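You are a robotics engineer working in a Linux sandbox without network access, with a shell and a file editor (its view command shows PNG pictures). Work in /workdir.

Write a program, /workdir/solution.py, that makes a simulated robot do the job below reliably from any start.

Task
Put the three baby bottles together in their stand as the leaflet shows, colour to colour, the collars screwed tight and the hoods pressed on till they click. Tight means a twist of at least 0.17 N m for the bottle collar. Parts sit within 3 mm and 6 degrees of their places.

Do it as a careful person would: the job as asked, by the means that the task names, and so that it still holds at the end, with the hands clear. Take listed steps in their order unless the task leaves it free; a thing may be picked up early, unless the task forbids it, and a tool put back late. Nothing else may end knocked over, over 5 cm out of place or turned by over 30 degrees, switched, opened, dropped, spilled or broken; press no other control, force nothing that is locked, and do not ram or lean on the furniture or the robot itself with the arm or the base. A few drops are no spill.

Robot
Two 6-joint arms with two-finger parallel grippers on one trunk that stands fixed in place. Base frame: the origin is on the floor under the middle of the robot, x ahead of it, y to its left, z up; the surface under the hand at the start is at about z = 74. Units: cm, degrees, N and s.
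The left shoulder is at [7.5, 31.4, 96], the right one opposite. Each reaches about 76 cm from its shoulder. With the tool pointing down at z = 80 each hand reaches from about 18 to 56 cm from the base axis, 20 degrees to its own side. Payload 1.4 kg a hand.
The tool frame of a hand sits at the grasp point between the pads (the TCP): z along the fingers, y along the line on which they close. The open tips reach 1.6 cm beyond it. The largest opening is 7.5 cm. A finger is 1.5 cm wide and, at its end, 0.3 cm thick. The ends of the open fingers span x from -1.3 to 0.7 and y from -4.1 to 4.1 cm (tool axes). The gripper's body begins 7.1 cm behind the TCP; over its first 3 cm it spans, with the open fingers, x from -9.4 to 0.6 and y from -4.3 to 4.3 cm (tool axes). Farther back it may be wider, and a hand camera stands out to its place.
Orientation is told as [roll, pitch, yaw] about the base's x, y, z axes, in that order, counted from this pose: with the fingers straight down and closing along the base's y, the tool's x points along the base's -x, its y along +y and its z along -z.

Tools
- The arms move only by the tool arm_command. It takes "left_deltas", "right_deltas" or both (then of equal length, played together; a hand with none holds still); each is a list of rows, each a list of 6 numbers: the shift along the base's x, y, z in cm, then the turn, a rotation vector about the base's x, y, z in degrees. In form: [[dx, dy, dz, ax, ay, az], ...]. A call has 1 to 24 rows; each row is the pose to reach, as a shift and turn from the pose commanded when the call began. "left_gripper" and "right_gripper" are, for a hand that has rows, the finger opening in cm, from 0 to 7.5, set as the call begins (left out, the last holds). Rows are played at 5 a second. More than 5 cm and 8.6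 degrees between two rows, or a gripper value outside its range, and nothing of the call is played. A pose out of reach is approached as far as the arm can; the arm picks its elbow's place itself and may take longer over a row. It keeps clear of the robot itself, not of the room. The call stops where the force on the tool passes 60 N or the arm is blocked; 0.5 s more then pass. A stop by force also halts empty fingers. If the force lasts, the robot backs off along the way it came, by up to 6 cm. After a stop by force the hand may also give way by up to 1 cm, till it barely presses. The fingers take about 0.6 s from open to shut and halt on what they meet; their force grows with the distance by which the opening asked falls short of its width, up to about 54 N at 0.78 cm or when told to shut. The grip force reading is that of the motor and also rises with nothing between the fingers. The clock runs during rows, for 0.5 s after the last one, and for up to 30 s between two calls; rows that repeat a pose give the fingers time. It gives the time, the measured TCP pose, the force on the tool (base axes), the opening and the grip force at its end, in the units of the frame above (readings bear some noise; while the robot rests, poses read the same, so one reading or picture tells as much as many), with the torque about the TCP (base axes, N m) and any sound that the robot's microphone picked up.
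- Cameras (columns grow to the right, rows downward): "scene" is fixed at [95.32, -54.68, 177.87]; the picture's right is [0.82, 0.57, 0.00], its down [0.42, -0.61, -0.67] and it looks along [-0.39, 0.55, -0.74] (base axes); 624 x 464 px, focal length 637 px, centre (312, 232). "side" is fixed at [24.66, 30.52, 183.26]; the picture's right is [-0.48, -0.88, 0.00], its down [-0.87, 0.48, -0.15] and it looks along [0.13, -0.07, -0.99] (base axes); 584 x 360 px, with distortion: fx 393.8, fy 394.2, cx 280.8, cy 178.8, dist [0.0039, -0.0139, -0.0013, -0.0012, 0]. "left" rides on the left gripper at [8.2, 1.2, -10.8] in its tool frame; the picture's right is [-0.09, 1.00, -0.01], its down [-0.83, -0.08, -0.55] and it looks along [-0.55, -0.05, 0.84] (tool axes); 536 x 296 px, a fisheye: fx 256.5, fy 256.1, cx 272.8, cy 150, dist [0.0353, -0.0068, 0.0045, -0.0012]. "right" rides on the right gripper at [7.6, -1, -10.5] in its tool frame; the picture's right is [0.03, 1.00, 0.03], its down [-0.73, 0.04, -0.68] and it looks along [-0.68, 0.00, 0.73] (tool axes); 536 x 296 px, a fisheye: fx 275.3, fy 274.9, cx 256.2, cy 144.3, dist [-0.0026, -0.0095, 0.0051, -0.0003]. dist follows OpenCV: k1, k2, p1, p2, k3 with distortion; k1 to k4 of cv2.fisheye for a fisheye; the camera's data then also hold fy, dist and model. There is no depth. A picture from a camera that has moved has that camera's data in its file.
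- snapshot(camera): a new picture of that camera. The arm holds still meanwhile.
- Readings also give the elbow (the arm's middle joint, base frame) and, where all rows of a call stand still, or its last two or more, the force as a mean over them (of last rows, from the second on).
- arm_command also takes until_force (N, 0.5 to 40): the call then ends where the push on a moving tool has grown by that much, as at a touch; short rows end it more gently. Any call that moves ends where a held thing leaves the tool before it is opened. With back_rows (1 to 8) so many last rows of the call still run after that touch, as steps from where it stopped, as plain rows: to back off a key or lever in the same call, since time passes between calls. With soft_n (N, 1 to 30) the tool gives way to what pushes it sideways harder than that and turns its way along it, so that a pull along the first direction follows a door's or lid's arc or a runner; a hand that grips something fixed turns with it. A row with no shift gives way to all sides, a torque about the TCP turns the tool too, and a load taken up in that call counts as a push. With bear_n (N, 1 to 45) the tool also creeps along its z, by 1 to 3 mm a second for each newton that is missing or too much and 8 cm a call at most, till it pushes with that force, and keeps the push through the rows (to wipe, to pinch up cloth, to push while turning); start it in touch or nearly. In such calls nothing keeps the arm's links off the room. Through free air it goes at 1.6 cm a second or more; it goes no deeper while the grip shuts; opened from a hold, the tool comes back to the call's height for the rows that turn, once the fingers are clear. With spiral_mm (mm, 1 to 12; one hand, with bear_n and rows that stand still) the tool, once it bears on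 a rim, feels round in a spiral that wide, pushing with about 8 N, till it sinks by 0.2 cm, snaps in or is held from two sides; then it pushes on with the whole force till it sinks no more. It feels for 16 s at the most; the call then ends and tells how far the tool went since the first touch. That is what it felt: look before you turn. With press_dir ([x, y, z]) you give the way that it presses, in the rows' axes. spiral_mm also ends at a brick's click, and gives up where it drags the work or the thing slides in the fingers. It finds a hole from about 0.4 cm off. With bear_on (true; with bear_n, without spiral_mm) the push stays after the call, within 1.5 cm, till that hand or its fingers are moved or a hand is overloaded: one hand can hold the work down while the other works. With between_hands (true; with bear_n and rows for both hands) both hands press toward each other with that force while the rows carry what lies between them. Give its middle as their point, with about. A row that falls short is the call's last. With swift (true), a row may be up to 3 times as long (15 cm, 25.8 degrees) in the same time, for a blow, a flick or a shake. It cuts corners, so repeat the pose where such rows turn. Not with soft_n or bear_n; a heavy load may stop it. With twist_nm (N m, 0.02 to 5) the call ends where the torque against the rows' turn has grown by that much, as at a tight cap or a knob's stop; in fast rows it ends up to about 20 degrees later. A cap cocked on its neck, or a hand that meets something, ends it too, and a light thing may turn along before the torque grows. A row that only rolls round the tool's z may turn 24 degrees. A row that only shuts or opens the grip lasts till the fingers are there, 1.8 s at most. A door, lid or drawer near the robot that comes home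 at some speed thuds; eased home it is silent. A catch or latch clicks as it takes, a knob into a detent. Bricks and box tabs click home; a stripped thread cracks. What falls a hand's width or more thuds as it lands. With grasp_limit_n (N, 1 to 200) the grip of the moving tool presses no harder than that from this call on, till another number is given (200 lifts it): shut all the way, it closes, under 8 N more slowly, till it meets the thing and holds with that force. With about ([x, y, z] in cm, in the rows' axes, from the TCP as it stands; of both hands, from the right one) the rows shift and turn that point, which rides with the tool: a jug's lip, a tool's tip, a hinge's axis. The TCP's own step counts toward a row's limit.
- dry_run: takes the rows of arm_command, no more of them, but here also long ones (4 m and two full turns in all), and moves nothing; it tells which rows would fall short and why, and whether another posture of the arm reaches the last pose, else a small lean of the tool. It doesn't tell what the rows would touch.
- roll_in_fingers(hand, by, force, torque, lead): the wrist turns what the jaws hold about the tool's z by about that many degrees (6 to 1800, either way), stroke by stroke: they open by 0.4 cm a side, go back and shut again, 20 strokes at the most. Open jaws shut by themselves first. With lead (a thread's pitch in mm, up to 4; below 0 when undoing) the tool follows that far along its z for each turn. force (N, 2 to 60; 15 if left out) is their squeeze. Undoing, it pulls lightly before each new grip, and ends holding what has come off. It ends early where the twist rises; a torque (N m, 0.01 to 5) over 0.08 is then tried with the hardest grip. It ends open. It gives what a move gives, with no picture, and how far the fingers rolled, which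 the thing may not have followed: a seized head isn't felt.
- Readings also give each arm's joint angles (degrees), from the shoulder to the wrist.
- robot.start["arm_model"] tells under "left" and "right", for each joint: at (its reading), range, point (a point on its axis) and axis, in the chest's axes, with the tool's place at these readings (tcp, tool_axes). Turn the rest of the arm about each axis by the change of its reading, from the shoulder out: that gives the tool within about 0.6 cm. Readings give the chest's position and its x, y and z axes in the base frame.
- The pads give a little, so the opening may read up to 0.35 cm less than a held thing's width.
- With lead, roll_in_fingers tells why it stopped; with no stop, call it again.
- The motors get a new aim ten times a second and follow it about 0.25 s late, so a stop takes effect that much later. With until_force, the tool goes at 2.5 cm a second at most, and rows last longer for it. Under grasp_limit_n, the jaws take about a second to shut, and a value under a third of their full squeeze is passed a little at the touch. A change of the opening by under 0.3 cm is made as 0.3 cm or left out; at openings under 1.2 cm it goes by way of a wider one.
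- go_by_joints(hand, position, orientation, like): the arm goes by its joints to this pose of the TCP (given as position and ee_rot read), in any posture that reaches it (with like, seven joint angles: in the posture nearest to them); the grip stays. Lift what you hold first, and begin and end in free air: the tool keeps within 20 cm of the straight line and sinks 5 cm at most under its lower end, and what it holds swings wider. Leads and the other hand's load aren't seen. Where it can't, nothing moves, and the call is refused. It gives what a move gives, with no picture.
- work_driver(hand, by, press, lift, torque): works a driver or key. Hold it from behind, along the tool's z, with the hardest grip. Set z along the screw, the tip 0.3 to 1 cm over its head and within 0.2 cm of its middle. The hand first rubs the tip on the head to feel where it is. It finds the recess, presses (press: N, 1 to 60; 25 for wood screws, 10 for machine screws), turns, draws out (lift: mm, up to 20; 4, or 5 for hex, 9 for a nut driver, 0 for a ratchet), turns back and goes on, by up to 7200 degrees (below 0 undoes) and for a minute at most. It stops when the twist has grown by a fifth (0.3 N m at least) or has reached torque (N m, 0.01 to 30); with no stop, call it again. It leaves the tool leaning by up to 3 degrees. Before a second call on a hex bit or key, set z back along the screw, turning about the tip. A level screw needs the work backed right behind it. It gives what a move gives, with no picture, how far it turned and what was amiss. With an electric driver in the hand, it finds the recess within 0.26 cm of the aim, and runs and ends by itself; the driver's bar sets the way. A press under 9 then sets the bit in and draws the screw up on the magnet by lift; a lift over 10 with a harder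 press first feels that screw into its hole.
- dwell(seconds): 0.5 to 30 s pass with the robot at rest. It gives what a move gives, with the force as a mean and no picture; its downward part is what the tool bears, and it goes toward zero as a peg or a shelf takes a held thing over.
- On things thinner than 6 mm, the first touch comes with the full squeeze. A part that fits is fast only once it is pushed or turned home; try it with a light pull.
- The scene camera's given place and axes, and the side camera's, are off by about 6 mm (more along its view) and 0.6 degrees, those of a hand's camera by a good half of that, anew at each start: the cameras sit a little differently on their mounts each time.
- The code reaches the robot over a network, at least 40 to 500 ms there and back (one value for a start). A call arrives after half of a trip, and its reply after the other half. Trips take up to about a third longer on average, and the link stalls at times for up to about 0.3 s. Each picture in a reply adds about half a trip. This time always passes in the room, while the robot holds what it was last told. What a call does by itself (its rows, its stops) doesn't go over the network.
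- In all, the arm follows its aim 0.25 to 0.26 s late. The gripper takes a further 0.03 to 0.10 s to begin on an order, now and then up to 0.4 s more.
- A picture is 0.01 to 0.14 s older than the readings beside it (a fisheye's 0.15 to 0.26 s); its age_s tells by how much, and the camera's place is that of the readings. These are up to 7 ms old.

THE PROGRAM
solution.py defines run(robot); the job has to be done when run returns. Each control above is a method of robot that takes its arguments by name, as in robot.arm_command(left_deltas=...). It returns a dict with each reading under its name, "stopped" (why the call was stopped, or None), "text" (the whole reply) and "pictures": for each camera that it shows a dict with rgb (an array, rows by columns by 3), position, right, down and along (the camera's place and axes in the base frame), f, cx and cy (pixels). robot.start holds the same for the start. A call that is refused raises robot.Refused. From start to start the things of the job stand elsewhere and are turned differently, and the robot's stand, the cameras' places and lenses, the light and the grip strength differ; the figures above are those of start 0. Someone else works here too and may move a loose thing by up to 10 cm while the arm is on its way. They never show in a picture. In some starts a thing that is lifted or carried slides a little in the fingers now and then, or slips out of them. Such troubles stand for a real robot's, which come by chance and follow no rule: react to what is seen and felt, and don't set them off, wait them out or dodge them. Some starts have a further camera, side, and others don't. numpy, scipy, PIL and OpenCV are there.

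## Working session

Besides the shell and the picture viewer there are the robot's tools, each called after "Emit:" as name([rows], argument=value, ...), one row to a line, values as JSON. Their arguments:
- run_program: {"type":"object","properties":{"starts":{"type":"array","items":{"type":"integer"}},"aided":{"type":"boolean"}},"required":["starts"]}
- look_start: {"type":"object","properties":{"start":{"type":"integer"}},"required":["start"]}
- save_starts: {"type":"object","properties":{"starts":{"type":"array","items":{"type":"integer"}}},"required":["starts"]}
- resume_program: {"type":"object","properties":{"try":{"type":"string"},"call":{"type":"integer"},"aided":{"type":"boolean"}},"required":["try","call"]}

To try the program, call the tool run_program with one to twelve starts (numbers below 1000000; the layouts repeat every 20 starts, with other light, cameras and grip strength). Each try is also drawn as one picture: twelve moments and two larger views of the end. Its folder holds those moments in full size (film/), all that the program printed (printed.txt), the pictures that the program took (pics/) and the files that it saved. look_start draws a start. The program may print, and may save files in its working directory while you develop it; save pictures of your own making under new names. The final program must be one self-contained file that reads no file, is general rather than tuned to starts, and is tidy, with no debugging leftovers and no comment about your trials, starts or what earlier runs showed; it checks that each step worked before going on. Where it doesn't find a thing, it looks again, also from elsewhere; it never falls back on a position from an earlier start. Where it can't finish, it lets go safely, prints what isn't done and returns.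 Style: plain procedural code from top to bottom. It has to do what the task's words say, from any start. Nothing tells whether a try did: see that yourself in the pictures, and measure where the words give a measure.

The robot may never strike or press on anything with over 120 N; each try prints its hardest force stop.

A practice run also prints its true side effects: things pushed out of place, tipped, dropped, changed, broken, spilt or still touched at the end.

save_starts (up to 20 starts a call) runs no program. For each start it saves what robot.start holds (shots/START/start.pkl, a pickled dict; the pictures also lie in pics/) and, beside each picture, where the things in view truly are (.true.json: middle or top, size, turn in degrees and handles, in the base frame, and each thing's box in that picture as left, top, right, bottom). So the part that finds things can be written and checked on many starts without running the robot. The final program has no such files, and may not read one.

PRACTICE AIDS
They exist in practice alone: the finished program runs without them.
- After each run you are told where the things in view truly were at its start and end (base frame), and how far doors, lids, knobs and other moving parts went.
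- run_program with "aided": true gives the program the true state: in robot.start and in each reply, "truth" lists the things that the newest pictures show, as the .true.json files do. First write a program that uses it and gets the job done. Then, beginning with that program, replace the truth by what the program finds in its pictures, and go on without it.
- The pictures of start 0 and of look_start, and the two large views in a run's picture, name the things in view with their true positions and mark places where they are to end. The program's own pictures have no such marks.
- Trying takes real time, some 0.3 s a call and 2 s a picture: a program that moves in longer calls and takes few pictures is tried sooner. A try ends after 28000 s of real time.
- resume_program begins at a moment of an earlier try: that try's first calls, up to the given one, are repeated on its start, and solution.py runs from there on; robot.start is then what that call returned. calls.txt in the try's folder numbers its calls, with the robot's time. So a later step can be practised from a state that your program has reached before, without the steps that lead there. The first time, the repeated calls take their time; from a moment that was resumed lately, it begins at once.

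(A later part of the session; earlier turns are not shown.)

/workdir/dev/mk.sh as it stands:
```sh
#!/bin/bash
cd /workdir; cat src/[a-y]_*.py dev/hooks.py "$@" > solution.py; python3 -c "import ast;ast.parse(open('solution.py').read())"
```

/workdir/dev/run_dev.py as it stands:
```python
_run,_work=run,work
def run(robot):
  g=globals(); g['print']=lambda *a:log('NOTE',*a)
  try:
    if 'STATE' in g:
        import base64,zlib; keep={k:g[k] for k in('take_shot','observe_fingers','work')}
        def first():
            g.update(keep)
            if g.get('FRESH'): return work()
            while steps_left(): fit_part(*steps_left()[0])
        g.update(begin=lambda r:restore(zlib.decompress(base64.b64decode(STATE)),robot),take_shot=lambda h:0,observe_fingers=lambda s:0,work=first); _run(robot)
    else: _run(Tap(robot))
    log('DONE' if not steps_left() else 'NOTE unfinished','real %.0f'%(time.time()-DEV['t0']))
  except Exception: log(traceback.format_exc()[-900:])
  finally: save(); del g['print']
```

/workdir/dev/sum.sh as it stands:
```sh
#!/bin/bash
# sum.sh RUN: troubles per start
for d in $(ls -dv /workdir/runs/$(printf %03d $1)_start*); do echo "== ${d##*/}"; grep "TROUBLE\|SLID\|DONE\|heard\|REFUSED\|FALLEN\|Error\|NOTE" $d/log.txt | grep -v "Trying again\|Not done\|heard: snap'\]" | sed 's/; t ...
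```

Emit:
run_program(starts=[68,69,70,71,72,73,74,75,76,77,78,79])

```text
start 68: the program ran to its end; ended at 1754 s after 1185 calls; force stops 0; side effects: none; picture: runs/033_start68/film.png
truly, at the start (base frame, cm): bottle stand middle [49.2, 22.7, 76.0], turned -93.0 degrees; vented baby bottle middle [37.0, 54.8, 80.4], turned -82.0 degrees; vent tube middle [53.0, 63.0, 80.8], turned 160.0 degrees; latex teat middle [28.9, 1.2, 76.2], turned -82.0 degrees; vented baby bottle middle [24.3, 33.5, 80.4], turned -94.0 degrees; vent tube middle [59.6, 51.8, 80.8], turned 74.0 degrees; latex teat middle [35.3, -4.4, 76.2], turned -62.0 degrees; vented baby bottle middle [30.3, 51.7, 80.4], turned -86.0 degrees; vent tube middle [56.3, 57.4, 80.8], turned 11.0 degrees; latex teat middle [34.4, -18.4, 76.2], turned -83.0 degrees; bottle collar middle [41.7, -5.9, 75.4], turned -95.0 degrees; bottle hood middle [39.5, 0.7, 76.7], turned -100.0 degrees; bottle collar middle [31.0, 9.2, 75.4], turned -125.0 degrees; bottle hood middle [62.7, -18.0, 76.7], turned -119.0 degrees; bottle collar middle [40.2, -16.7, 75.4], turned -95.0 degrees; bottle hood middle [49.8, -9.4, 76.7], turned -77.0 degrees
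truly, at the end (base frame, cm): bottle stand middle [49.1, 22.8, 76.0], turned -93.0 degrees; vented baby bottle middle [49.4, 31.2, 81.2], turned -120.0 degrees; vent tube middle [49.4, 31.2, 83.8], turned 127.0 degrees; latex teat middle [49.4, 31.2, 89.4], turned -20.0 degrees; vented baby bottle middle [49.0, 22.7, 81.2], turned -115.0 degrees; vent tube middle [49.0, 22.8, 83.8], turned 34.0 degrees; latex teat middle [49.0, 22.7, 89.4], turned 9.0 degrees; vented baby bottle middle [48.6, 14.4, 81.2], turned -151.0 degrees; vent tube middle [48.5, 14.3, 83.8], turned -1.0 degrees; latex teat middle [48.6, 14.3, 89.4], turned -2.0 degrees; bottle collar middle [49.4, 31.2, 87.0], turned 131.0 degrees; bottle hood middle [49.4, 31.2, 89.7], turned -71.0 degrees; bottle collar middle [49.0, 22.7, 87.0], turned 60.0 degrees; bottle hood middle [49.0, 22.7, 89.7], turned -57.0 degrees; bottle collar middle [48.6, 14.4, 87.0], turned 144.0 degrees; bottle hood middle [48.6, 14.4, 89.7], turned -40.0 degrees
Trying again: the green bottle does not sit in its place.
Trying again: the jaws did not shut on the green bottle.
Trying again: the jaws did not shut on the green bottle.
Trying again: the jaws did not shut on the green bottle.
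Trying again: the green bottle is not in the jaws.
Trying again: the green bottle does not go down.
Trying again: the green bottle does not go down.
Trying again: the green hood does not go down.

start 69: the program ran to its end; ended at 971 s after 728 calls; force stops 0; side effects: latex teat is still touched; picture: runs/033_start69/film.png
truly, at the start (base frame, cm): bottle stand middle [47.2, 15.3, 76.4], turned -116.0 degrees; vented baby bottle middle [33.5, 40.8, 80.8], turned -119.0 degrees; vent tube middle [51.6, 51.2, 81.1], turned -134.0 degrees; latex teat middle [27.6, -2.5, 76.6], turned -84.0 degrees; vented baby bottle middle [32.3, 50.3, 80.8], turned -51.0 degrees; vent tube middle [46.7, 39.2, 81.1], turned 19.0 degrees; latex teat middle [54.1, -0.1, 76.6], turned -75.0 degrees; vented baby bottle middle [33.3, 60.1, 80.8], turned -79.0 degrees; vent tube middle [49.2, 45.2, 81.1], turned -40.0 degrees; latex teat middle [56.4, -13.9, 76.6], turned -118.0 degrees; bottle collar middle [30.1, 6.9, 75.7], turned -90.0 degrees; bottle hood middle [33.8, -14.1, 77.1], turned -116.0 degrees; bottle collar middle [43.2, -8.6, 75.7], turned -71.0 degrees; bottle hood middle [33.9, -5.1, 77.1], turned -100.0 degrees; bottle collar middle [41.4, -26.6, 75.7], turned -119.0 degrees; bottle hood middle [41.1, -2.8, 77.1], turned -66.0 degrees
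truly, at the end (base frame, cm): bottle stand middle [47.1, 15.3, 76.4], turned -116.0 degrees; vented baby bottle middle [50.8, 23.0, 81.6], turned -150.0 degrees; vent tube middle [50.8, 23.1, 84.1], turned -169.0 degrees; latex teat middle [50.9, 23.1, 89.8], turned -45.0 degrees; vented baby bottle middle [47.1, 15.4, 81.6], turned -124.0 degrees; vent tube middle [47.2, 15.4, 84.1], turned -11.0 degrees; latex teat middle [47.2, 15.4, 89.8], turned -101.0 degrees; vented baby bottle middle [43.4, 7.7, 81.6], turned -156.0 degrees; vent tube middle [43.4, 7.7, 84.1], turned -88.0 degrees; latex teat middle [27.9, 45.3, 100.6], turned -10.0 degrees; bottle collar middle [30.1, 6.9, 75.7], turned -90.0 degrees; bottle hood middle [33.8, -14.1, 77.1], turned -116.0 degrees; bottle collar middle [43.2, -8.6, 75.7], turned -71.0 degrees; bottle hood middle [33.9, -5.1, 77.1], turned -100.0 degrees; bottle collar middle [41.4, -26.6, 75.7], turned -119.0 degrees; bottle hood middle [41.1, -2.8, 77.1], turned -66.0 degrees
Trying again: the left hand cannot reach a pose.
Trying again: the left hand has no clear way.
Trying again: the left hand has no clear way.
Trying again: the left hand has no clear way.
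Trying again: the left hand has no clear way.
Trying again: the left hand has no clear way.
Trying again: the left hand has no clear way.
Trying again: the left hand has no clear way.
Trying again: the left hand has no clear way.
Not done: the teat of the pink bottle.
Not done: the collar of the green bottle.
Not done: the collar of the yellow bottle.
Not done: the collar of the pink bottle.
Not done: the hood of the green bottle.
Not done: the hood of the yellow bottle.
Not done: the hood of the pink bottle.

start 70: the program ran to its end; ended at 1039 s after 812 calls; force stops 0; side effects: none; picture: runs/033_start70/film.png
truly, at the start (base frame, cm): bottle stand middle [39.7, 22.9, 76.0], turned -105.0 degrees; vented baby bottle middle [22.0, 61.9, 80.4], turned -106.0 degrees; vent tube middle [52.2, 62.5, 80.7], turned -152.0 degrees; latex teat middle [27.3, 1.0, 76.2], turned -65.0 degrees; vented baby bottle middle [24.4, 52.3, 80.4], turned -84.0 degrees; vent tube middle [48.7, 57.1, 80.7], turned -162.0 degrees; latex teat middle [28.3, -12.3, 76.2], turned -76.0 degrees; vented baby bottle middle [30.8, 42.2, 80.4], turned -46.0 degrees; vent tube middle [45.1, 51.6, 80.7], turned 166.0 degrees; latex teat middle [38.9, 4.5, 76.2], turned -104.0 degrees; bottle collar middle [43.0, -14.9, 75.3], turned -64.0 degrees; bottle hood middle [50.6, -3.6, 76.7], turned -97.0 degrees; bottle collar middle [41.2, -3.7, 75.3], turned -57.0 degrees; bottle hood middle [34.1, -17.8, 76.7], turned -110.0 degrees; bottle collar middle [28.0, 13.8, 75.3], turned -62.0 degrees; bottle hood middle [58.5, -9.6, 76.7], turned -60.0 degrees
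truly, at the end (base frame, cm): bottle stand middle [39.6, 23.0, 76.0], turned -104.0 degrees; vented baby bottle middle [41.6, 31.2, 81.2], turned 157.0 degrees; vent tube middle [41.5, 31.1, 83.7], turned 130.0 degrees; latex teat middle [41.5, 31.2, 89.4], turned -55.0 degrees; vented baby bottle middle [39.5, 23.1, 81.2], turned -160.0 degrees; vent tube middle [39.5, 23.2, 83.7], turned 125.0 degrees; latex teat middle [37.3, 14.7, 89.4], turned -83.0 degrees; vented baby bottle middle [37.4, 14.8, 81.2], turned -170.0 degrees; vent tube middle [37.3, 14.7, 83.7], turned 66.0 degrees; latex teat middle [39.4, 23.1, 89.4], turned -109.0 degrees; bottle collar middle [41.6, 31.2, 86.9], turned 150.0 degrees; bottle hood middle [41.6, 31.2, 89.6], turned -58.0 degrees; bottle collar middle [39.5, 23.1, 86.9], turned 125.0 degrees; bottle hood middle [39.5, 23.1, 89.6], turned -63.0 degrees; bottle collar middle [37.4, 14.8, 86.9], turned 145.0 degrees; bottle hood middle [37.4, 14.8, 89.6], turned -23.0 degrees

start 71: the program ran to its end; ended at 1722 s after 1235 calls; force stops 0; side effects: none; picture: runs/033_start71/film.png
truly, at the start (base frame, cm): bottle stand middle [49.7, 20.5, 75.3], turned -80.0 degrees; vented baby bottle middle [41.0, 68.7, 79.7], turned -103.0 degrees; vent tube middle [54.8, 61.8, 80.1], turned -22.0 degrees; latex teat middle [32.4, -0.2, 75.5], turned -62.0 degrees; vented baby bottle middle [31.1, 35.8, 79.7], turned -83.0 degrees; vent tube middle [53.3, 48.9, 80.1], turned -76.0 degrees; latex teat middle [36.0, -11.3, 75.5], turned -101.0 degrees; vented baby bottle middle [35.0, 50.5, 79.7], turned -79.0 degrees; vent tube middle [54.0, 55.3, 80.1], turned 146.0 degrees; latex teat middle [42.4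, 2.4, 75.5], turned -113.0 degrees; bottle collar middle [45.0, -7.3, 74.7], turned -91.0 degrees; bottle hood middle [33.6, -22.2, 76.1], turned -93.0 degrees; bottle collar middle [42.7, -20.7, 74.7], turned -114.0 degrees; bottle hood middle [56.9, -5.1, 76.1], turned -67.0 degrees; bottle collar middle [32.6, 12.2, 74.7], turned -104.0 degrees; bottle hood middle [52.4, -12.1, 76.1], turned -89.0 degrees
truly, at the end (base frame, cm): bottle stand middle [49.5, 20.5, 75.3], turned -80.0 degrees; vented baby bottle middle [31.0, 22.5, 76.3], turned 96.0 degrees; vent tube middle [28.5, 22.1, 76.0], turned -78.0 degrees; latex teat middle [22.9, 21.1, 75.6], turned -80.0 degrees; vented baby bottle middle [49.4, 20.5, 80.5], turned -127.0 degrees; vent tube middle [49.3, 20.6, 83.1], turned -111.0 degrees; latex teat middle [50.7, 12.3, 88.7], turned -64.0 degrees; vented baby bottle middle [50.9, 12.2, 80.5], turned -135.0 degrees; vent tube middle [50.8, 12.2, 83.1], turned 99.0 degrees; latex teat middle [49.2, 20.6, 88.7], turned -84.0 degrees; bottle collar middle [25.3, 21.5, 75.9], turned 101.0 degrees; bottle hood middle [33.6, -22.2, 76.1], turned -93.0 degrees; bottle collar middle [42.7, -20.7, 74.7], turned -114.0 degrees; bottle hood middle [56.9, -5.1, 76.1], turned -67.0 degrees; bottle collar middle [32.6, 12.2, 74.7], turned -104.0 degrees; bottle hood middle [52.4, -12.1, 76.1], turned -89.0 degrees
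Trying again: stopped in row 7 (left hand): the held thing left the tool; the commanded pose is now the measured one.
Trying again: the green collar has slipped out.
Trying again: the green bottle cannot be found.
Trying again: the green bottle cannot be found.
Trying again: the green bottle cannot be found.
Trying again: the green bottle cannot be found.
Trying again: the green bottle cannot be found.
Trying again: the green bottle cannot be found.
Trying again: the green bottle cannot be found.
Not done: the bottle of the green bottle.
Not done: the collar of the green bottle.
Not done: the collar of the yellow bottle.
Not done: the collar of the pink bottle.
Not done: the hood of the green bottle.
Not done: the hood of the yellow bottle.
Not done: the hood of the pink bottle.

start 72: the program ran to its end; ended at 1516 s after 894 calls; force stops 0; side effects: none; picture: runs/033_start72/film.png
truly, at the start (base frame, cm): bottle stand middle [47.5, 20.6, 75.0], turned -131.0 degrees; vented baby bottle middle [25.8, 42.3, 79.4], turned -91.0 degrees; vent tube middle [44.3, 45.4, 79.7], turned -128.0 degrees; latex teat middle [52.1, 1.3, 75.2], turned -83.0 degrees; vented baby bottle middle [27.2, 51.5, 79.4], turned -84.0 degrees; vent tube middle [51.5, 56.1, 79.7], turned -3.0 degrees; latex teat middle [31.4, -8.2, 75.2], turned -98.0 degrees; vented baby bottle middle [31.6, 65.6, 79.4], turned -52.0 degrees; vent tube middle [47.9, 50.7, 79.7], turned -86.0 degrees; latex teat middle [29.8, -19.7, 75.2], turned -55.0 degrees; bottle collar middle [42.5, -23.2, 74.3], turned -76.0 degrees; bottle hood middle [58.2, -7.9, 75.7], turned -54.0 degrees; bottle collar middle [38.3, -11.7, 74.3], turned -109.0 degrees; bottle hood middle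 [33.1, 6.0, 75.7], turned -88.0 degrees; bottle collar middle [39.0, -0.7, 74.3], turned -53.0 degrees; bottle hood middle [45.1, -10.3, 75.7], turned -96.0 degrees
truly, at the end (base frame, cm): bottle stand middle [47.4, 20.7, 75.0], turned -131.0 degrees; vented baby bottle middle [52.8, 27.1, 80.2], turned -125.0 degrees; vent tube middle [52.7, 27.1, 82.7], turned 179.0 degrees; latex teat middle [47.1, 20.7, 88.4], turned -42.0 degrees; vented baby bottle middle [47.2, 20.6, 80.2], turned -77.0 degrees; vent tube middle [47.1, 20.6, 82.7], turned -24.0 degrees; latex teat middle [52.6, 27.0, 88.4], turned -74.0 degrees; vented baby bottle middle [41.7, 14.2, 80.2], turned -180.0 degrees; vent tube middle [41.7, 14.3, 82.7], turned -174.0 degrees; latex teat middle [41.7, 14.3, 88.4], turned -55.0 degrees; bottle collar middle [52.8, 27.1, 86.0], turned 166.0 degrees; bottle hood middle [52.8, 27.1, 88.7], turned -22.0 degrees; bottle collar middle [47.2, 20.6, 86.0], turned 104.0 degrees; bottle hood middle [47.2, 20.6, 88.7], turned -59.0 degrees; bottle collar middle [41.7, 14.2, 86.0], turned 107.0 degrees; bottle hood middle [41.7, 14.2, 88.7], turned -74.0 degrees

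start 73: the program ran to its end; ended at 1125 s after 774 calls; force stops 0; side effects: none; picture: runs/033_start73/film.png
truly, at the start (base frame, cm): bottle stand middle [47.6, 21.5, 74.9], turned -78.0 degrees; vented baby bottle middle [31.5, 35.0, 79.3], turned -111.0 degrees; vent tube middle [48.4, 48.0, 79.6], turned -8.0 degrees; latex teat middle [44.0, -1.5, 75.1], turned -91.0 degrees; vented baby bottle middle [34.6, 57.5, 79.3], turned -86.0 degrees; vent tube middle [51.1, 60.8, 79.6], turned 50.0 degrees; latex teat middle [31.8, -7.9, 75.1], turned -74.0 degrees; vented baby bottle middle [36.6, 46.9, 79.3], turned -48.0 degrees; vent tube middle [49.7, 54.4, 79.6], turned -66.0 degrees; latex teat middle [58.0, -1.8, 75.1], turned -89.0 degrees; bottle collar middle [41.3, -11.4, 74.2], turned -90.0 degrees; bottle hood middle [32.6, -19.9, 75.6], turned -97.0 degrees; bottle collar middle [36.2, 7.5, 74.2], turned -108.0 degrees; bottle hood middle [38.3, -0.9, 75.6], turned -68.0 degrees; bottle collar middle [40.3, -22.3, 74.2], turned -39.0 degrees; bottle hood middle [59.5, -17.5, 75.6], turned -103.0 degrees
truly, at the end (base frame, cm): bottle stand middle [47.4, 21.5, 74.9], turned -78.0 degrees; vented baby bottle middle [45.5, 29.9, 80.1], turned -94.0 degrees; vent tube middle [45.6, 29.9, 82.6], turned -4.0 degrees; latex teat middle [47.2, 21.5, 88.3], turned -119.0 degrees; vented baby bottle middle [47.3, 21.6, 80.1], turned 164.0 degrees; vent tube middle [47.3, 21.5, 82.6], turned -33.0 degrees; latex teat middle [45.5, 29.9, 88.3], turned 20.0 degrees; vented baby bottle middle [49.1, 13.2, 80.1], turned -44.0 degrees; vent tube middle [49.0, 13.3, 82.6], turned -41.0 degrees; latex teat middle [49.0, 13.3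, 88.3], turned -15.0 degrees; bottle collar middle [45.5, 29.9, 85.8], turned 170.0 degrees; bottle hood middle [45.5, 29.9, 88.5], turned -33.0 degrees; bottle collar middle [47.3, 21.6, 85.8], turned 72.0 degrees; bottle hood middle [47.3, 21.6, 88.5], turned -36.0 degrees; bottle collar middle [49.1, 13.2, 85.8], turned -80.0 degrees; bottle hood middle [49.1, 13.2, 88.5], turned -53.0 degrees

start 74: the program ran to its end; ended at 1468 s after 1022 calls; force stops 0; side effects: none; picture: runs/033_start74/film.png
truly, at the start (base frame, cm): bottle stand middle [51.5, 17.5, 76.5], turned -144.0 degrees; vented baby bottle middle [35.7, 49.1, 80.9], turned -93.0 degrees; vent tube middle [53.2, 56.0, 81.2], turned 155.0 degrees; latex teat middle [27.3, -5.8, 76.7], turned -101.0 degrees; vented baby bottle middle [40.1, 59.6, 80.9], turned -142.0 degrees; vent tube middle [52.3, 43.0, 81.2], turned 7.0 degrees; latex teat middle [28.4, -15.0, 76.7], turned -64.0 degrees; vented baby bottle middle [33.3, 25.1, 80.9], turned -46.0 degrees; vent tube middle [52.7, 49.5, 81.2], turned -70.0 degrees; latex teat middle [50.7, -20.4, 76.7], turned -91.0 degrees; bottle collar middle [38.4, -19.8, 75.8], turned -79.0 degrees; bottle hood middle [60.6, -6.0, 77.2], turned -77.0 degrees; bottle collar middle [39.0, -4.7, 75.8], turned -81.0 degrees; bottle hood middle [48.8, -4.9, 77.2], turned -96.0 degrees; bottle collar middle [37.6, -12.0, 75.8], turned -69.0 degrees; bottle hood middle [31.1, -24.6, 77.2], turned -135.0 degrees
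truly, at the end (base frame, cm): bottle stand middle [51.5, 17.5, 76.5], turned -144.0 degrees; vented baby bottle middle [58.2, 22.6, 81.7], turned -109.0 degrees; vent tube middle [58.1, 22.6, 84.2], turned 100.0 degrees; latex teat middle [58.1, 22.6, 89.9], turned -82.0 degrees; vented baby bottle middle [51.4, 17.5, 81.7], turned -144.0 degrees; vent tube middle [51.4, 17.4, 84.2], turned 5.0 degrees; latex teat middle [51.5, 17.4, 89.9], turned 6.0 degrees; vented baby bottle middle [44.6, 12.4, 81.7], turned -15.0 degrees; vent tube middle [44.6, 12.4, 84.2], turned -117.0 degrees; latex teat middle [44.6, 12.4, 89.9], turned -38.0 degrees; bottle collar middle [58.2, 22.6, 87.5], turned 179.0 degrees; bottle hood middle [58.2, 22.6, 90.2], turned -20.0 degrees; bottle collar middle [51.4, 17.5, 87.5], turned 152.0 degrees; bottle hood middle [51.4, 17.5, 90.2], turned -72.0 degrees; bottle collar middle [44.6, 12.4, 87.5], turned 139.0 degrees; bottle hood middle [44.6, 12.4, 90.2], turned -94.0 degrees
Trying again: the green collar does not go down.
Trying again: the green collar does not go down.
Trying again: the green collar does not go down.
Trying again: the green collar does not go down.
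Trying again: the green hood does not go down.

start 75: the program ran to its end; ended at 1213 s after 961 calls; force stops 0; side effects: none; picture: runs/033_start75/film.png
truly, at the start (base frame, cm): bottle stand middle [47.8, 18.1, 75.6], turned -86.0 degrees; vented baby bottle middle [28.0, 56.2, 80.0], turned -110.0 degrees; vent tube middle [43.3, 46.1, 80.4], turned 122.0 degrees; latex teat middle [33.2, -5.3, 75.8], turned -99.0 degrees; vented baby bottle middle [27.5, 35.2, 80.0], turned -106.0 degrees; vent tube middle [46.2, 51.9, 80.4], turned -175.0 degrees; latex teat middle [53.4, -13.7, 75.8], turned -67.0 degrees; vented baby bottle middle [30.3, 47.5, 80.0], turned -29.0 degrees; vent tube middle [49.1, 57.7, 80.4], turned 127.0 degrees; latex teat middle [32.2, -15.4, 75.8], turned -132.0 degrees; bottle collar middle [41.2, -10.8, 75.0], turned -65.0 degrees; bottle hood middle [51.1, -20.8, 76.4], turned -87.0 degrees; bottle collar middle [39.8, -24.0, 75.0], turned -71.0 degrees; bottle hood middle [55.9, -4.9, 76.4], turned -70.0 degrees; bottle collar middle [31.5, 8.7, 75.0], turned -119.0 degrees; bottle hood middle [32.1, 0.2, 76.4], turned -88.0 degrees
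truly, at the end (base frame, cm): bottle stand middle [47.8, 18.2, 75.6], turned -86.0 degrees; vented baby bottle middle [47.2, 26.6, 80.8], turned 176.0 degrees; vent tube middle [47.2, 26.6, 83.4], turned 110.0 degrees; latex teat middle [47.2, 26.6, 89.0], turned -67.0 degrees; vented baby bottle middle [47.7, 18.2, 80.8], turned -136.0 degrees; vent tube middle [47.6, 18.2, 83.4], turned 155.0 degrees; latex teat middle [48.3, 9.8, 89.0], turned -7.0 degrees; vented baby bottle middle [48.3, 9.7, 80.8], turned -94.0 degrees; vent tube middle [48.3, 9.8, 83.4], turned 87.0 degrees; latex teat middle [47.7, 18.2, 89.0], turned -79.0 degrees; bottle collar middle [47.2, 26.6, 86.6], turned 141.0 degrees; bottle hood middle [47.2, 26.6, 89.3], turned 1.0 degrees; bottle collar middle [47.7, 18.2, 86.6], turned -136.0 degrees; bottle hood middle [47.7, 18.2, 89.3], turned -36.0 degrees; bottle collar middle [48.3, 9.7, 86.6], turned 82.0 degrees; bottle hood middle [48.3, 9.7, 89.3], turned -64.0 degrees
Trying again: the jaws did not shut on the green vent.
Trying again: the yellow collar is not between the jaws.

start 76: the program ran to its end; ended at 1215 s after 834 calls; force stops 0; side effects: none; picture: runs/033_start76/film.png
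truly, at the start (base frame, cm): bottle stand middle [46.4, 23.0, 76.1], turned -109.0 degrees; vented baby bottle middle [24.4, 55.3, 80.5], turned -80.0 degrees; vent tube middle [49.0, 50.4, 80.9], turned -130.0 degrees; latex teat middle [30.4, 5.6, 76.3], turned -89.0 degrees; vented baby bottle middle [25.5, 64.6, 80.5], turned -105.0 degrees; vent tube middle [48.4, 56.9, 80.9], turned -45.0 degrees; latex teat middle [29.1, 0.5, 76.3], turned -96.0 degrees; vented baby bottle middle [25.7, 39.1, 80.5], turned -40.0 degrees; vent tube middle [47.9, 63.3, 80.9], turned 147.0 degrees; latex teat middle [30.0, -7.7, 76.3], turned -90.0 degrees; bottle collar middle [41.5, -6.5, 75.5], turned -81.0 degrees; bottle hood middle [52.4, 6.2, 76.9], turned -80.0 degrees; bottle collar middle [37.5, 0.0, 75.5], turned -126.0 degrees; bottle hood middle [55.4, -15.0, 76.9], turned -110.0 degrees; bottle collar middle [46.2, -14.4, 75.5], turned -87.0 degrees; bottle hood middle [56.4, -3.2, 76.9], turned -42.0 degrees
truly, at the end (base frame, cm): bottle stand middle [46.4, 23.0, 76.1], turned -109.0 degrees; vented baby bottle middle [49.1, 31.1, 81.3], turned -163.0 degrees; vent tube middle [49.0, 31.1, 83.9], turned 171.0 degrees; latex teat middle [49.0, 31.1, 89.5], turned -40.0 degrees; vented baby bottle middle [46.4, 23.1, 81.3], turned -168.0 degrees; vent tube middle [46.4, 23.2, 83.9], turned -71.0 degrees; latex teat middle [46.3, 23.2, 89.5], turned -40.0 degrees; vented baby bottle middle [43.6, 15.1, 81.3], turned -167.0 degrees; vent tube middle [43.6, 15.1, 83.9], turned 51.0 degrees; latex teat middle [43.6, 15.1, 89.5], turned -102.0 degrees; bottle collar middle [49.1, 31.1, 87.1], turned 113.0 degrees; bottle hood middle [49.1, 31.1, 89.8], turned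 -66.0 degrees; bottle collar middle [46.4, 23.1, 87.1], turned 110.0 degrees; bottle hood middle [46.4, 23.1, 89.8], turned -53.0 degrees; bottle collar middle [43.6, 15.1, 87.1], turned 108.0 degrees; bottle hood middle [43.6, 15.1, 89.8], turned -31.0 degrees

start 77: the program ran to its end; ended at 1137 s after 924 calls; force stops 0; side effects: none; picture: runs/033_start77/film.png
truly, at the start (base frame, cm): bottle stand middle [43.9, 12.5, 74.9], turned -116.0 degrees; vented baby bottle middle [31.1, 33.5, 79.3], turned -102.0 degrees; vent tube middle [65.4, 49.6, 79.6], turned 106.0 degrees; latex teat middle [29.7, 4.6, 75.1], turned -115.0 degrees; vented baby bottle middle [35.6, 46.3, 79.3], turned -81.0 degrees; vent tube middle [59.9, 37.8, 79.6], turned 163.0 degrees; latex teat middle [28.1, -10.7, 75.1], turned -67.0 degrees; vented baby bottle middle [51.5, 53.9, 79.3], turned -83.0 degrees; vent tube middle [62.6, 43.7, 79.6], turned -103.0 degrees; latex teat middle [26.7, -22.9, 75.1], turned -107.0 degrees; bottle collar middle [37.3, -14.1, 74.2], turned -67.0 degrees; bottle hood middle [55.0, -19.4, 75.6], turned -58.0 degrees; bottle collar middle [33.5, -22.3, 74.2], turned -98.0 degrees; bottle hood middle [47.1, -15.7, 75.6], turned -101.0 degrees; bottle collar middle [38.4, -7.7, 74.2], turned -103.0 degrees; bottle hood middle [51.2, -7.3, 75.6], turned -104.0 degrees
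truly, at the end (base frame, cm): bottle stand middle [43.9, 12.5, 74.9], turned -116.0 degrees; vented baby bottle middle [47.6, 20.3, 80.1], turned -77.0 degrees; vent tube middle [47.5, 20.2, 82.6], turned 123.0 degrees; latex teat middle [47.6, 20.3, 88.3], turned -7.0 degrees; vented baby bottle middle [43.9, 12.6, 80.1], turned -96.0 degrees; vent tube middle [43.8, 12.6, 82.6], turned 169.0 degrees; latex teat middle [43.8, 12.6, 88.3], turned -1.0 degrees; vented baby bottle middle [40.1, 5.0, 80.1], turned -64.0 degrees; vent tube middle [40.0, 5.0, 82.6], turned -84.0 degrees; latex teat middle [40.0, 5.0, 88.3], turned -16.0 degrees; bottle collar middle [47.6, 20.3, 85.8], turned -150.0 degrees; bottle hood middle [47.6, 20.3, 88.5], turned 12.0 degrees; bottle collar middle [43.9, 12.6, 85.8], turned 168.0 degrees; bottle hood middle [43.9, 12.6, 88.5], turned -78.0 degrees; bottle collar middle [40.1, 5.0, 85.8], turned 160.0 degrees; bottle hood middle [40.1, 5.0, 88.5], turned -71.0 degrees

start 78: the program ran to its end; ended at 1359 s after 820 calls; force stops 0; side effects: none; picture: runs/033_start78/film.png
truly, at the start (base frame, cm): bottle stand middle [43.2, 26.5, 76.6], turned -81.0 degrees; vented baby bottle middle [30.4, 53.9, 81.0], turned -102.0 degrees; vent tube middle [60.7, 44.3, 81.3], turned 3.0 degrees; latex teat middle [31.0, 15.6, 76.8], turned -96.0 degrees; vented baby bottle middle [44.5, 55.1, 81.0], turned -118.0 degrees; vent tube middle [60.2, 50.8, 81.3], turned -161.0 degrees; latex teat middle [27.6, -3.2, 76.8], turned -91.0 degrees; vented baby bottle middle [26.5, 40.6, 81.0], turned -72.0 degrees; vent tube middle [61.2, 37.9, 81.3], turned 170.0 degrees; latex teat middle [35.4, -13.3, 76.8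], turned -62.0 degrees; bottle collar middle [45.5, -14.9, 75.9], turned -79.0 degrees; bottle hood middle [52.7, 8.4, 77.3], turned -51.0 degrees; bottle collar middle [42.6, -9.0, 75.9], turned -60.0 degrees; bottle hood middle [65.8, 6.7, 77.3], turned -110.0 degrees; bottle collar middle [40.1, 4.8, 75.9], turned -60.0 degrees; bottle hood middle [51.6, -15.8, 77.3], turned -103.0 degrees
truly, at the end (base frame, cm): bottle stand middle [43.0, 26.6, 76.6], turned -81.0 degrees; vented baby bottle middle [41.6, 35.0, 81.8], turned -172.0 degrees; vent tube middle [41.7, 35.0, 84.3], turned -40.0 degrees; latex teat middle [41.7, 35.0, 90.0], turned -96.0 degrees; vented baby bottle middle [42.9, 26.7, 81.8], turned -112.0 degrees; vent tube middle [42.8, 26.6, 84.3], turned -156.0 degrees; latex teat middle [42.8, 26.6, 90.0], turned -3.0 degrees; vented baby bottle middle [44.2, 18.3, 81.8], turned -140.0 degrees; vent tube middle [44.1, 18.3, 84.3], turned 126.0 degrees; latex teat middle [44.1, 18.3, 90.0], turned -46.0 degrees; bottle collar middle [41.6, 35.0, 87.6], turned 170.0 degrees; bottle hood middle [41.6, 35.0, 90.3], turned -34.0 degrees; bottle collar middle [42.9, 26.7, 87.6], turned -167.0 degrees; bottle hood middle [42.9, 26.7, 90.3], turned -59.0 degrees; bottle collar middle [44.2, 18.3, 87.6], turned 110.0 degrees; bottle hood middle [44.2, 18.3, 90.3], turned -50.0 degrees
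Trying again: the yellow hood is not where it was.

start 79: the program ran to its end; ended at 1114 s after 882 calls; force stops 0; side effects: none; picture: runs/033_start79/film.png
truly, at the start (base frame, cm): bottle stand middle [47.2, 18.6, 75.1], turned -90.0 degrees; vented baby bottle middle [35.1, 41.9, 79.5], turned -118.0 degrees; vent tube middle [57.9, 47.1, 79.9], turned -105.0 degrees; latex teat middle [37.7, 10.7, 75.3], turned -95.0 degrees; vented baby bottle middle [41.7, 56.9, 79.5], turned -113.0 degrees; vent tube middle [56.2, 60.0, 79.9], turned -75.0 degrees; latex teat middle [30.9, -5.4, 75.3], turned -124.0 degrees; vented baby bottle middle [27.5, 58.9, 79.5], turned -58.0 degrees; vent tube middle [57.0, 53.5, 79.9], turned -11.0 degrees; latex teat middle [30.2, -17.1, 75.3], turned -86.0 degrees; bottle collar middle [39.9, -10.4, 74.5], turned -96.0 degrees; bottle hood middle [55.6, 9.0, 75.9], turned -107.0 degrees; bottle collar middle [37.6, -20.2, 74.5], turned -89.0 degrees; bottle hood middle [43.5, -4.4, 75.9], turned -110.0 degrees; bottle collar middle [33.4, 5.8, 74.5], turned -93.0 degrees; bottle hood middle [56.9, -6.2, 75.9], turned -110.0 degrees
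truly, at the end (base frame, cm): bottle stand middle [47.0, 18.6, 75.1], turned -90.0 degrees; vented baby bottle middle [46.9, 27.1, 80.3], turned -155.0 degrees; vent tube middle [46.9, 27.1, 82.9], turned -140.0 degrees; latex teat middle [46.9, 27.1, 88.5], turned -19.0 degrees; vented baby bottle middle [47.0, 18.5, 80.3], turned 142.0 degrees; vent tube middle [47.0, 18.5, 82.9], turned -161.0 degrees; latex teat middle [47.0, 18.5, 88.5], turned -129.0 degrees; vented baby bottle middle [47.0, 10.1, 80.3], turned -135.0 degrees; vent tube middle [47.0, 10.0, 82.9], turned -97.0 degrees; latex teat middle [47.0, 10.0, 88.5], turned -76.0 degrees; bottle collar middle [46.9, 27.1, 86.1], turned 153.0 degrees; bottle hood middle [46.9, 27.1, 88.8], turned -62.0 degrees; bottle collar middle [47.0, 18.5, 86.1], turned 120.0 degrees; bottle hood middle [47.0, 18.5, 88.8], turned -83.0 degrees; bottle collar middle [47.0, 10.1, 86.1], turned 61.0 degrees; bottle hood middle [47.0, 10.1, 88.8], turned -96.0 degrees
Trying again: the green hood is not where it was.
Trying again: the pink bottle does not go down.
```

```bash
cd /workdir && cp solution.py tmp/sol_33.py; bash dev/mk.sh dev/run_dev.py
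```

```text
(no output)
```

Emit:
run_program(starts=[68,69,71,74], aided=true)

```text
start 68: the program ran to its end; ended at 1277 s after 862 calls; force stops 0; side effects: none; picture: runs/034_start68/film.png
truly, at the start (base frame, cm): bottle stand middle [49.2, 22.7, 76.0], turned -93.0 degrees; vented baby bottle middle [37.0, 54.8, 80.4], turned -82.0 degrees; vent tube middle [53.0, 63.0, 80.8], turned 160.0 degrees; latex teat middle [28.9, 1.2, 76.2], turned -82.0 degrees; vented baby bottle middle [24.3, 33.5, 80.4], turned -94.0 degrees; vent tube middle [59.6, 51.8, 80.8], turned 74.0 degrees; latex teat middle [35.3, -4.4, 76.2], turned -62.0 degrees; vented baby bottle middle [30.3, 51.7, 80.4], turned -86.0 degrees; vent tube middle [56.3, 57.4, 80.8], turned 11.0 degrees; latex teat middle [34.4, -18.4, 76.2], turned -83.0 degrees; bottle collar middle [41.7, -5.9, 75.4], turned -95.0 degrees; bottle hood middle [39.5, 0.7, 76.7], turned -100.0 degrees; bottle collar middle [31.0, 9.2, 75.4], turned -125.0 degrees; bottle hood middle [62.7, -18.0, 76.7], turned -119.0 degrees; bottle collar middle [40.2, -16.7, 75.4], turned -95.0 degrees; bottle hood middle [49.8, -9.4, 76.7], turned -77.0 degrees
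truly, at the end (base frame, cm): bottle stand middle [49.2, 22.8, 76.0], turned -93.0 degrees; vented baby bottle middle [49.5, 31.2, 81.2], turned -150.0 degrees; vent tube middle [49.4, 31.2, 83.8], turned 88.0 degrees; latex teat middle [49.4, 31.2, 89.4], turned -70.0 degrees; vented baby bottle middle [49.1, 22.7, 81.2], turned -127.0 degrees; vent tube middle [49.0, 22.6, 83.8], turned 22.0 degrees; latex teat middle [49.0, 22.6, 89.4], turned -4.0 degrees; vented baby bottle middle [48.6, 14.4, 81.2], turned -133.0 degrees; vent tube middle [48.7, 14.4, 83.8], turned -6.0 degrees; latex teat middle [48.6, 14.4, 89.4], turned -11.0 degrees; bottle collar middle [49.5, 31.2, 87.0], turned 107.0 degrees; bottle hood middle [49.5, 31.2, 89.7], turned -56.0 degrees; bottle collar middle [49.1, 22.7, 87.0], turned 59.0 degrees; bottle hood middle [49.1, 22.7, 89.7], turned -57.0 degrees; bottle collar middle [48.6, 14.4, 87.0], turned 148.0 degrees; bottle hood middle [48.6, 14.4, 89.7], turned -40.0 degrees

start 69: the program ran to its end; ended at 1178 s after 882 calls; force stops 0; side effects: none; picture: runs/034_start69/film.png
truly, at the start (base frame, cm): bottle stand middle [47.2, 15.3, 76.4], turned -116.0 degrees; vented baby bottle middle [33.5, 40.8, 80.8], turned -119.0 degrees; vent tube middle [51.6, 51.2, 81.1], turned -134.0 degrees; latex teat middle [27.6, -2.5, 76.6], turned -84.0 degrees; vented baby bottle middle [32.3, 50.3, 80.8], turned -51.0 degrees; vent tube middle [46.7, 39.2, 81.1], turned 19.0 degrees; latex teat middle [54.1, -0.1, 76.6], turned -75.0 degrees; vented baby bottle middle [33.3, 60.1, 80.8], turned -79.0 degrees; vent tube middle [49.2, 45.2, 81.1], turned -40.0 degrees; latex teat middle [56.4, -13.9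, 76.6], turned -118.0 degrees; bottle collar middle [30.1, 6.9, 75.7], turned -90.0 degrees; bottle hood middle [33.8, -14.1, 77.1], turned -116.0 degrees; bottle collar middle [43.2, -8.6, 75.7], turned -71.0 degrees; bottle hood middle [33.9, -5.1, 77.1], turned -100.0 degrees; bottle collar middle [41.4, -26.6, 75.7], turned -119.0 degrees; bottle hood middle [41.1, -2.8, 77.1], turned -66.0 degrees
truly, at the end (base frame, cm): bottle stand middle [47.1, 15.3, 76.4], turned -116.0 degrees; vented baby bottle middle [50.9, 23.0, 81.6], turned 173.0 degrees; vent tube middle [50.9, 23.1, 84.1], turned 151.0 degrees; latex teat middle [50.9, 23.1, 89.8], turned -76.0 degrees; vented baby bottle middle [47.1, 15.5, 81.6], turned -130.0 degrees; vent tube middle [47.1, 15.5, 84.1], turned -17.0 degrees; latex teat middle [47.1, 15.5, 89.8], turned -103.0 degrees; vented baby bottle middle [43.3, 7.7, 81.6], turned 170.0 degrees; vent tube middle [43.3, 7.7, 84.1], turned -124.0 degrees; latex teat middle [43.3, 7.7, 89.8], turned -119.0 degrees; bottle collar middle [50.9, 23.0, 87.4], turned 87.0 degrees; bottle hood middle [50.9, 23.0, 90.1], turned -81.0 degrees; bottle collar middle [47.1, 15.5, 87.4], turned 130.0 degrees; bottle hood middle [47.1, 15.5, 90.1], turned -119.0 degrees; bottle collar middle [43.3, 7.7, 87.4], turned 99.0 degrees; bottle hood middle [43.3, 7.7, 90.1], turned -53.0 degrees

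start 71: the program ran to its end; ended at 1140 s after 894 calls; force stops 0; side effects: none; picture: runs/034_start71/film.png
truly, at the start (base frame, cm): bottle stand middle [49.7, 20.5, 75.3], turned -80.0 degrees; vented baby bottle middle [41.0, 68.7, 79.7], turned -103.0 degrees; vent tube middle [54.8, 61.8, 80.1], turned -22.0 degrees; latex teat middle [32.4, -0.2, 75.5], turned -62.0 degrees; vented baby bottle middle [31.1, 35.8, 79.7], turned -83.0 degrees; vent tube middle [53.3, 48.9, 80.1], turned -76.0 degrees; latex teat middle [36.0, -11.3, 75.5], turned -101.0 degrees; vented baby bottle middle [35.0, 50.5, 79.7], turned -79.0 degrees; vent tube middle [54.0, 55.3, 80.1], turned 146.0 degrees; latex teat middle [42.4, 2.4, 75.5], turned -113.0 degrees; bottle collar middle [45.0, -7.3, 74.7], turned -91.0 degrees; bottle hood middle [33.6, -22.2, 76.1], turned -93.0 degrees; bottle collar middle [42.7, -20.7, 74.7], turned -114.0 degrees; bottle hood middle [56.9, -5.1, 76.1], turned -67.0 degrees; bottle collar middle [32.6, 12.2, 74.7], turned -104.0 degrees; bottle hood middle [52.4, -12.1, 76.1], turned -89.0 degrees
truly, at the end (base frame, cm): bottle stand middle [49.7, 20.6, 75.3], turned -80.0 degrees; vented baby bottle middle [48.2, 29.0, 80.5], turned -103.0 degrees; vent tube middle [48.1, 29.0, 83.1], turned -2.0 degrees; latex teat middle [48.1, 29.0, 88.7], turned 27.0 degrees; vented baby bottle middle [49.5, 20.6, 80.5], turned -40.0 degrees; vent tube middle [49.5, 20.7, 83.1], turned -27.0 degrees; latex teat middle [51.0, 12.3, 88.7], turned -94.0 degrees; vented baby bottle middle [51.0, 12.3, 80.5], turned -161.0 degrees; vent tube middle [51.0, 12.2, 83.1], turned 72.0 degrees; latex teat middle [49.4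, 20.7, 88.7], turned 10.0 degrees; bottle collar middle [48.2, 29.0, 86.3], turned -178.0 degrees; bottle hood middle [48.2, 29.0, 89.0], turned -32.0 degrees; bottle collar middle [49.5, 20.6, 86.3], turned -147.0 degrees; bottle hood middle [49.5, 20.6, 89.0], turned -30.0 degrees; bottle collar middle [51.0, 12.3, 86.3], turned 63.0 degrees; bottle hood middle [51.0, 12.3, 89.0], turned -39.0 degrees

start 74: the program ran to its end; ended at 547 s after 394 calls; force stops 0; side effects: none; picture: runs/034_start74/film.png
truly, at the start (base frame, cm): bottle stand middle [51.5, 17.5, 76.5], turned -144.0 degrees; vented baby bottle middle [35.7, 49.1, 80.9], turned -93.0 degrees; vent tube middle [53.2, 56.0, 81.2], turned 155.0 degrees; latex teat middle [27.3, -5.8, 76.7], turned -101.0 degrees; vented baby bottle middle [40.1, 59.6, 80.9], turned -142.0 degrees; vent tube middle [52.3, 43.0, 81.2], turned 7.0 degrees; latex teat middle [28.4, -15.0, 76.7], turned -64.0 degrees; vented baby bottle middle [33.3, 25.1, 80.9], turned -46.0 degrees; vent tube middle [52.7, 49.5, 81.2], turned -70.0 degrees; latex teat middle [50.7, -20.4, 76.7], turned -91.0 degrees; bottle collar middle [38.4, -19.8, 75.8], turned -79.0 degrees; bottle hood middle [60.6, -6.0, 77.2], turned -77.0 degrees; bottle collar middle [39.0, -4.7, 75.8], turned -81.0 degrees; bottle hood middle [48.8, -4.9, 77.2], turned -96.0 degrees; bottle collar middle [37.6, -12.0, 75.8], turned -69.0 degrees; bottle hood middle [31.1, -24.6, 77.2], turned -135.0 degrees
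truly, at the end (base frame, cm): bottle stand middle [51.6, 18.1, 76.5], turned -142.0 degrees; vented baby bottle middle [58.3, 23.1, 81.7], turned -132.0 degrees; vent tube middle [58.3, 23.0, 84.2], turned 99.0 degrees; latex teat middle [43.5, 53.7, 75.9], turned -51.0 degrees; vented baby bottle middle [51.7, 18.1, 81.7], turned -180.0 degrees; vent tube middle [51.7, 18.0, 84.2], turned -23.0 degrees; latex teat middle [51.7, 18.1, 89.9], turned -21.0 degrees; vented baby bottle middle [45.0, 12.9, 81.7], turned -29.0 degrees; vent tube middle [45.0, 12.9, 84.2], turned -115.0 degrees; latex teat middle [45.1, 12.9, 89.9], turned -23.0 degrees; bottle collar middle [45.8, 28.6, 75.8], turned -25.0 degrees; bottle hood middle [60.6, -6.0, 77.2], turned -77.0 degrees; bottle collar middle [39.0, -4.7, 75.8], turned -81.0 degrees; bottle hood middle [48.8, -4.9, 77.2], turned -96.0 degrees; bottle collar middle [37.6, -12.0, 75.8], turned -69.0 degrees; bottle hood middle [31.1, -24.6, 77.2], turned -135.0 degrees
```

View /workdir/runs/033_start71/film.png

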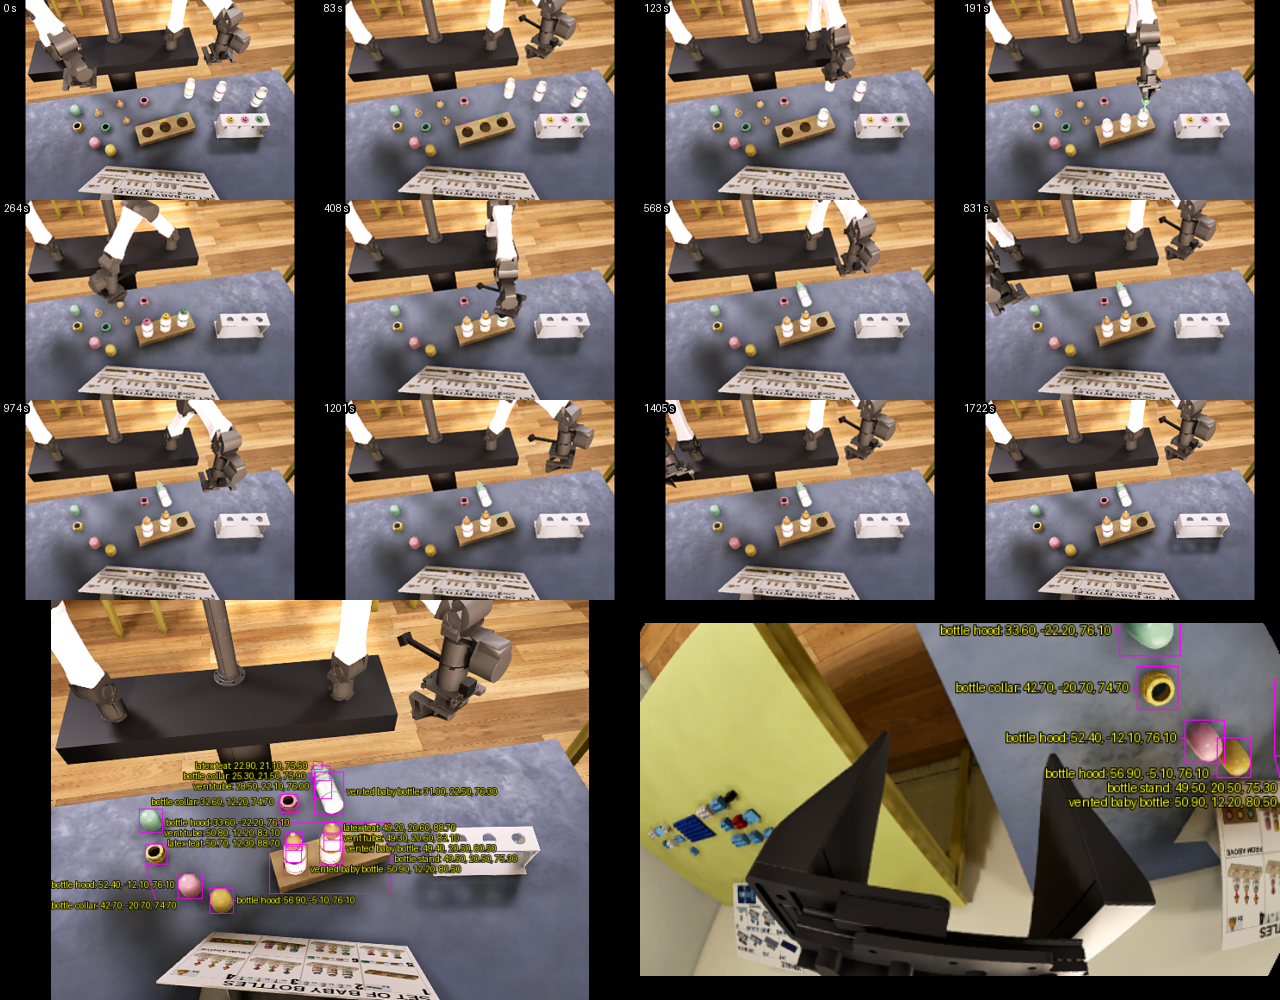

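```bash
cd /workdir && bash dev/sum.sh 34 200 14; cat dev/mont.py; ls runs/033_start71; ls runs/033_start71/pics | wc -l; awk '$4=="snapshot"{n++; if($2>380&&$2<500) printf "%d:%s:%s ",n,$1,$2} $4!="snapshot"&&$4!="arm_command"{printf "[%s %s %s] ",$1,$2,$4}' runs/033_start71/calls.txt; ls runs/033_start71/pics | head -12
```

```text
== 034_start68
[191 284]   SLID True 0.49->0.90 [0.13 0.01 0.2 ] -1.5 pven at [47.88 13.53 22.12] tilt 1.1 err [-0.6  -0.53  0.12] tt 1 inhand [ 1.06 -0.01  2.19] 36.0
[862 1277] DONE real 1662
== 034_start69
[88 124]   SLID True 0.57->0.79 [ 0.52  0.07 -0.1 ] 3.7 gbot at [50.08 22.56  1.47] tilt 3.6 err [-0.54 -0.52  0.06] tt 3 inhand [1.73 0.01 8.47] 14.6
[300 372]   SLID True 0.46->0.97 [ 0.1  -0.    0.21] 0.1 ttea at [ 55.84 -14.75   3.53] tilt 0.6 err [-0.54 -0.74  0.13] tt 1 inhand [ 0.6 -0.   2.5] 18.3
[769 1047]  TROUBLE the green hood does not go down
[882 1178] DONE real 1554
== 034_start71
[292 348]   SLID True 0.56->0.90 [ 0.03 -0.01  0.22] -0.6 ttea at [48.95 20.79 15.75] tilt 0.3 err [-0.54 -0.01  0.15] tt 1 inhand [0.14 0.   2.65] 9.4
[894 1140] DONE real 1481
== 034_start74
[74 126]   TROUBLE the green bottle does not sit in its place gbot at [59.42 21.74  1.08] tilt 0.0 err [ 1.02 -1.56  0.28] tt 0
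[170 249]   SLID True 0.27->0.78 [0.16 0.02 0.27] -0.2 gven at [59.35 22.22 21.83] tilt 1.1 err [ 1.2  -0.83  0.13] tt 1 inhand [0.98 0.03 2.5 ] 33.6
[359 503]  TROUBLE the green collar does not go down
[364 507]    TROUBLE the left hand cannot reach a pose ttea at [59.45 22.46 13.17] tilt 0.0 err [ 2.35 -1.14 -0.53] tt 29
[367 510]    TROUBLE the left hand cannot reach a pose ttea at [59.42 22.52 13.17] tilt 0.0 err [ 2.32 -1.08 -0.53] tt 29
[370 514]    TROUBLE the left hand cannot reach a pose ttea at [59.45 22.48 13.17] tilt 0.0 err [ 2.35 -1.12 -0.53] tt 29
[375 519]    TROUBLE the left hand cannot reach a pose ttea at [59.38 22.59 13.17] tilt 0.0 err [ 2.08 -1.31 -0.53] tt 30
[378 522]    TROUBLE the left hand cannot reach a pose ttea at [59.52 22.54 13.17] tilt 0.0 err [ 2.22 -1.36 -0.53] tt 30
[381 526]    TROUBLE the left hand cannot reach a pose ttea at [59.52 22.68 13.17] tilt 0.0 err [ 2.22 -1.22 -0.53] tt 30
[384 529]    TROUBLE the left hand cannot reach a pose ttea at [59.52 22.59 13.17] tilt 0.0 err [ 2.22 -1.31 -0.53] tt 30
[387 533]    TROUBLE the left hand cannot reach a pose ttea at [59.53 22.66 13.17] tilt 0.0 err [ 7.83  4.56 -0.03] tt 0
[394 546] NOTE unfinished real 579
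import cv2,sys,numpy as np,glob,os
def mont(files,out,cols=3,scale=1.0,crop=None):
    ims=[]
    for f in files:
        i=cv2.imread(f) if isinstance(f,str) else f
        if crop: i=i[crop[1]:crop[3],crop[0]:crop[2]]
        i=cv2.resize(i,None,fx=scale,fy=scale,interpolation=cv2.INTER_CUBIC)
        if isinstance(f,str): cv2.putText(i,os.path.basename(f)[:-4],(3,14),0,0.5,(0,0,255),1)
        ims.append(i)
    h=max(i.shape[0] for i in ims); w=max(i.shape[1] for i in ims)
    rows=(len(ims)+cols-1)//cols
    M=np.zeros((rows*h,cols*w,3),np.uint8)
    for k,i in enumerate(ims): M[k//cols*h:k//cols*h+i.shape[0],k%cols*w:k%cols*w+i.shape[1]]=i
    cv2.imwrite(out,M)
if __name__=='__main__':
    mont(sys.argv[4:],sys.argv[1],int(sys.argv[2]),float(sys.argv[3]))
calls.txt
film
film.png
pics
printed.txt
solution.py
1054
[231 287.9 go_by_joints] [232 288.8 go_by_joints] [266 324.7 go_by_joints] [267 325.6 go_by_joints] [306 366.7 go_by_joints] [307 367.6 go_by_joints] 105:319:381.0 106:322:384.6 107:324:386.1 108:326:391.0 109:330:394.5 110:332:395.7 111:341:409.0 112:344:412.5 113:350:425.0 114:354:429.3 115:360:441.4 116:363:444.8 117:369:456.4 118:371:459.0 119:377:470.7 120:379:473.2 121:385:484.8 122:387:487.3 123:391:494.1 124:392:494.4 [394 498.1 go_by_joints] [395 498.9 go_by_joints] 000_left.json
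000_left.png
000_right.json
000_right.png
000_scene.json
000_scene.png
000_side.json
000_side.png
001_left.json
001_left.png
002_right.json
002_right.png
```

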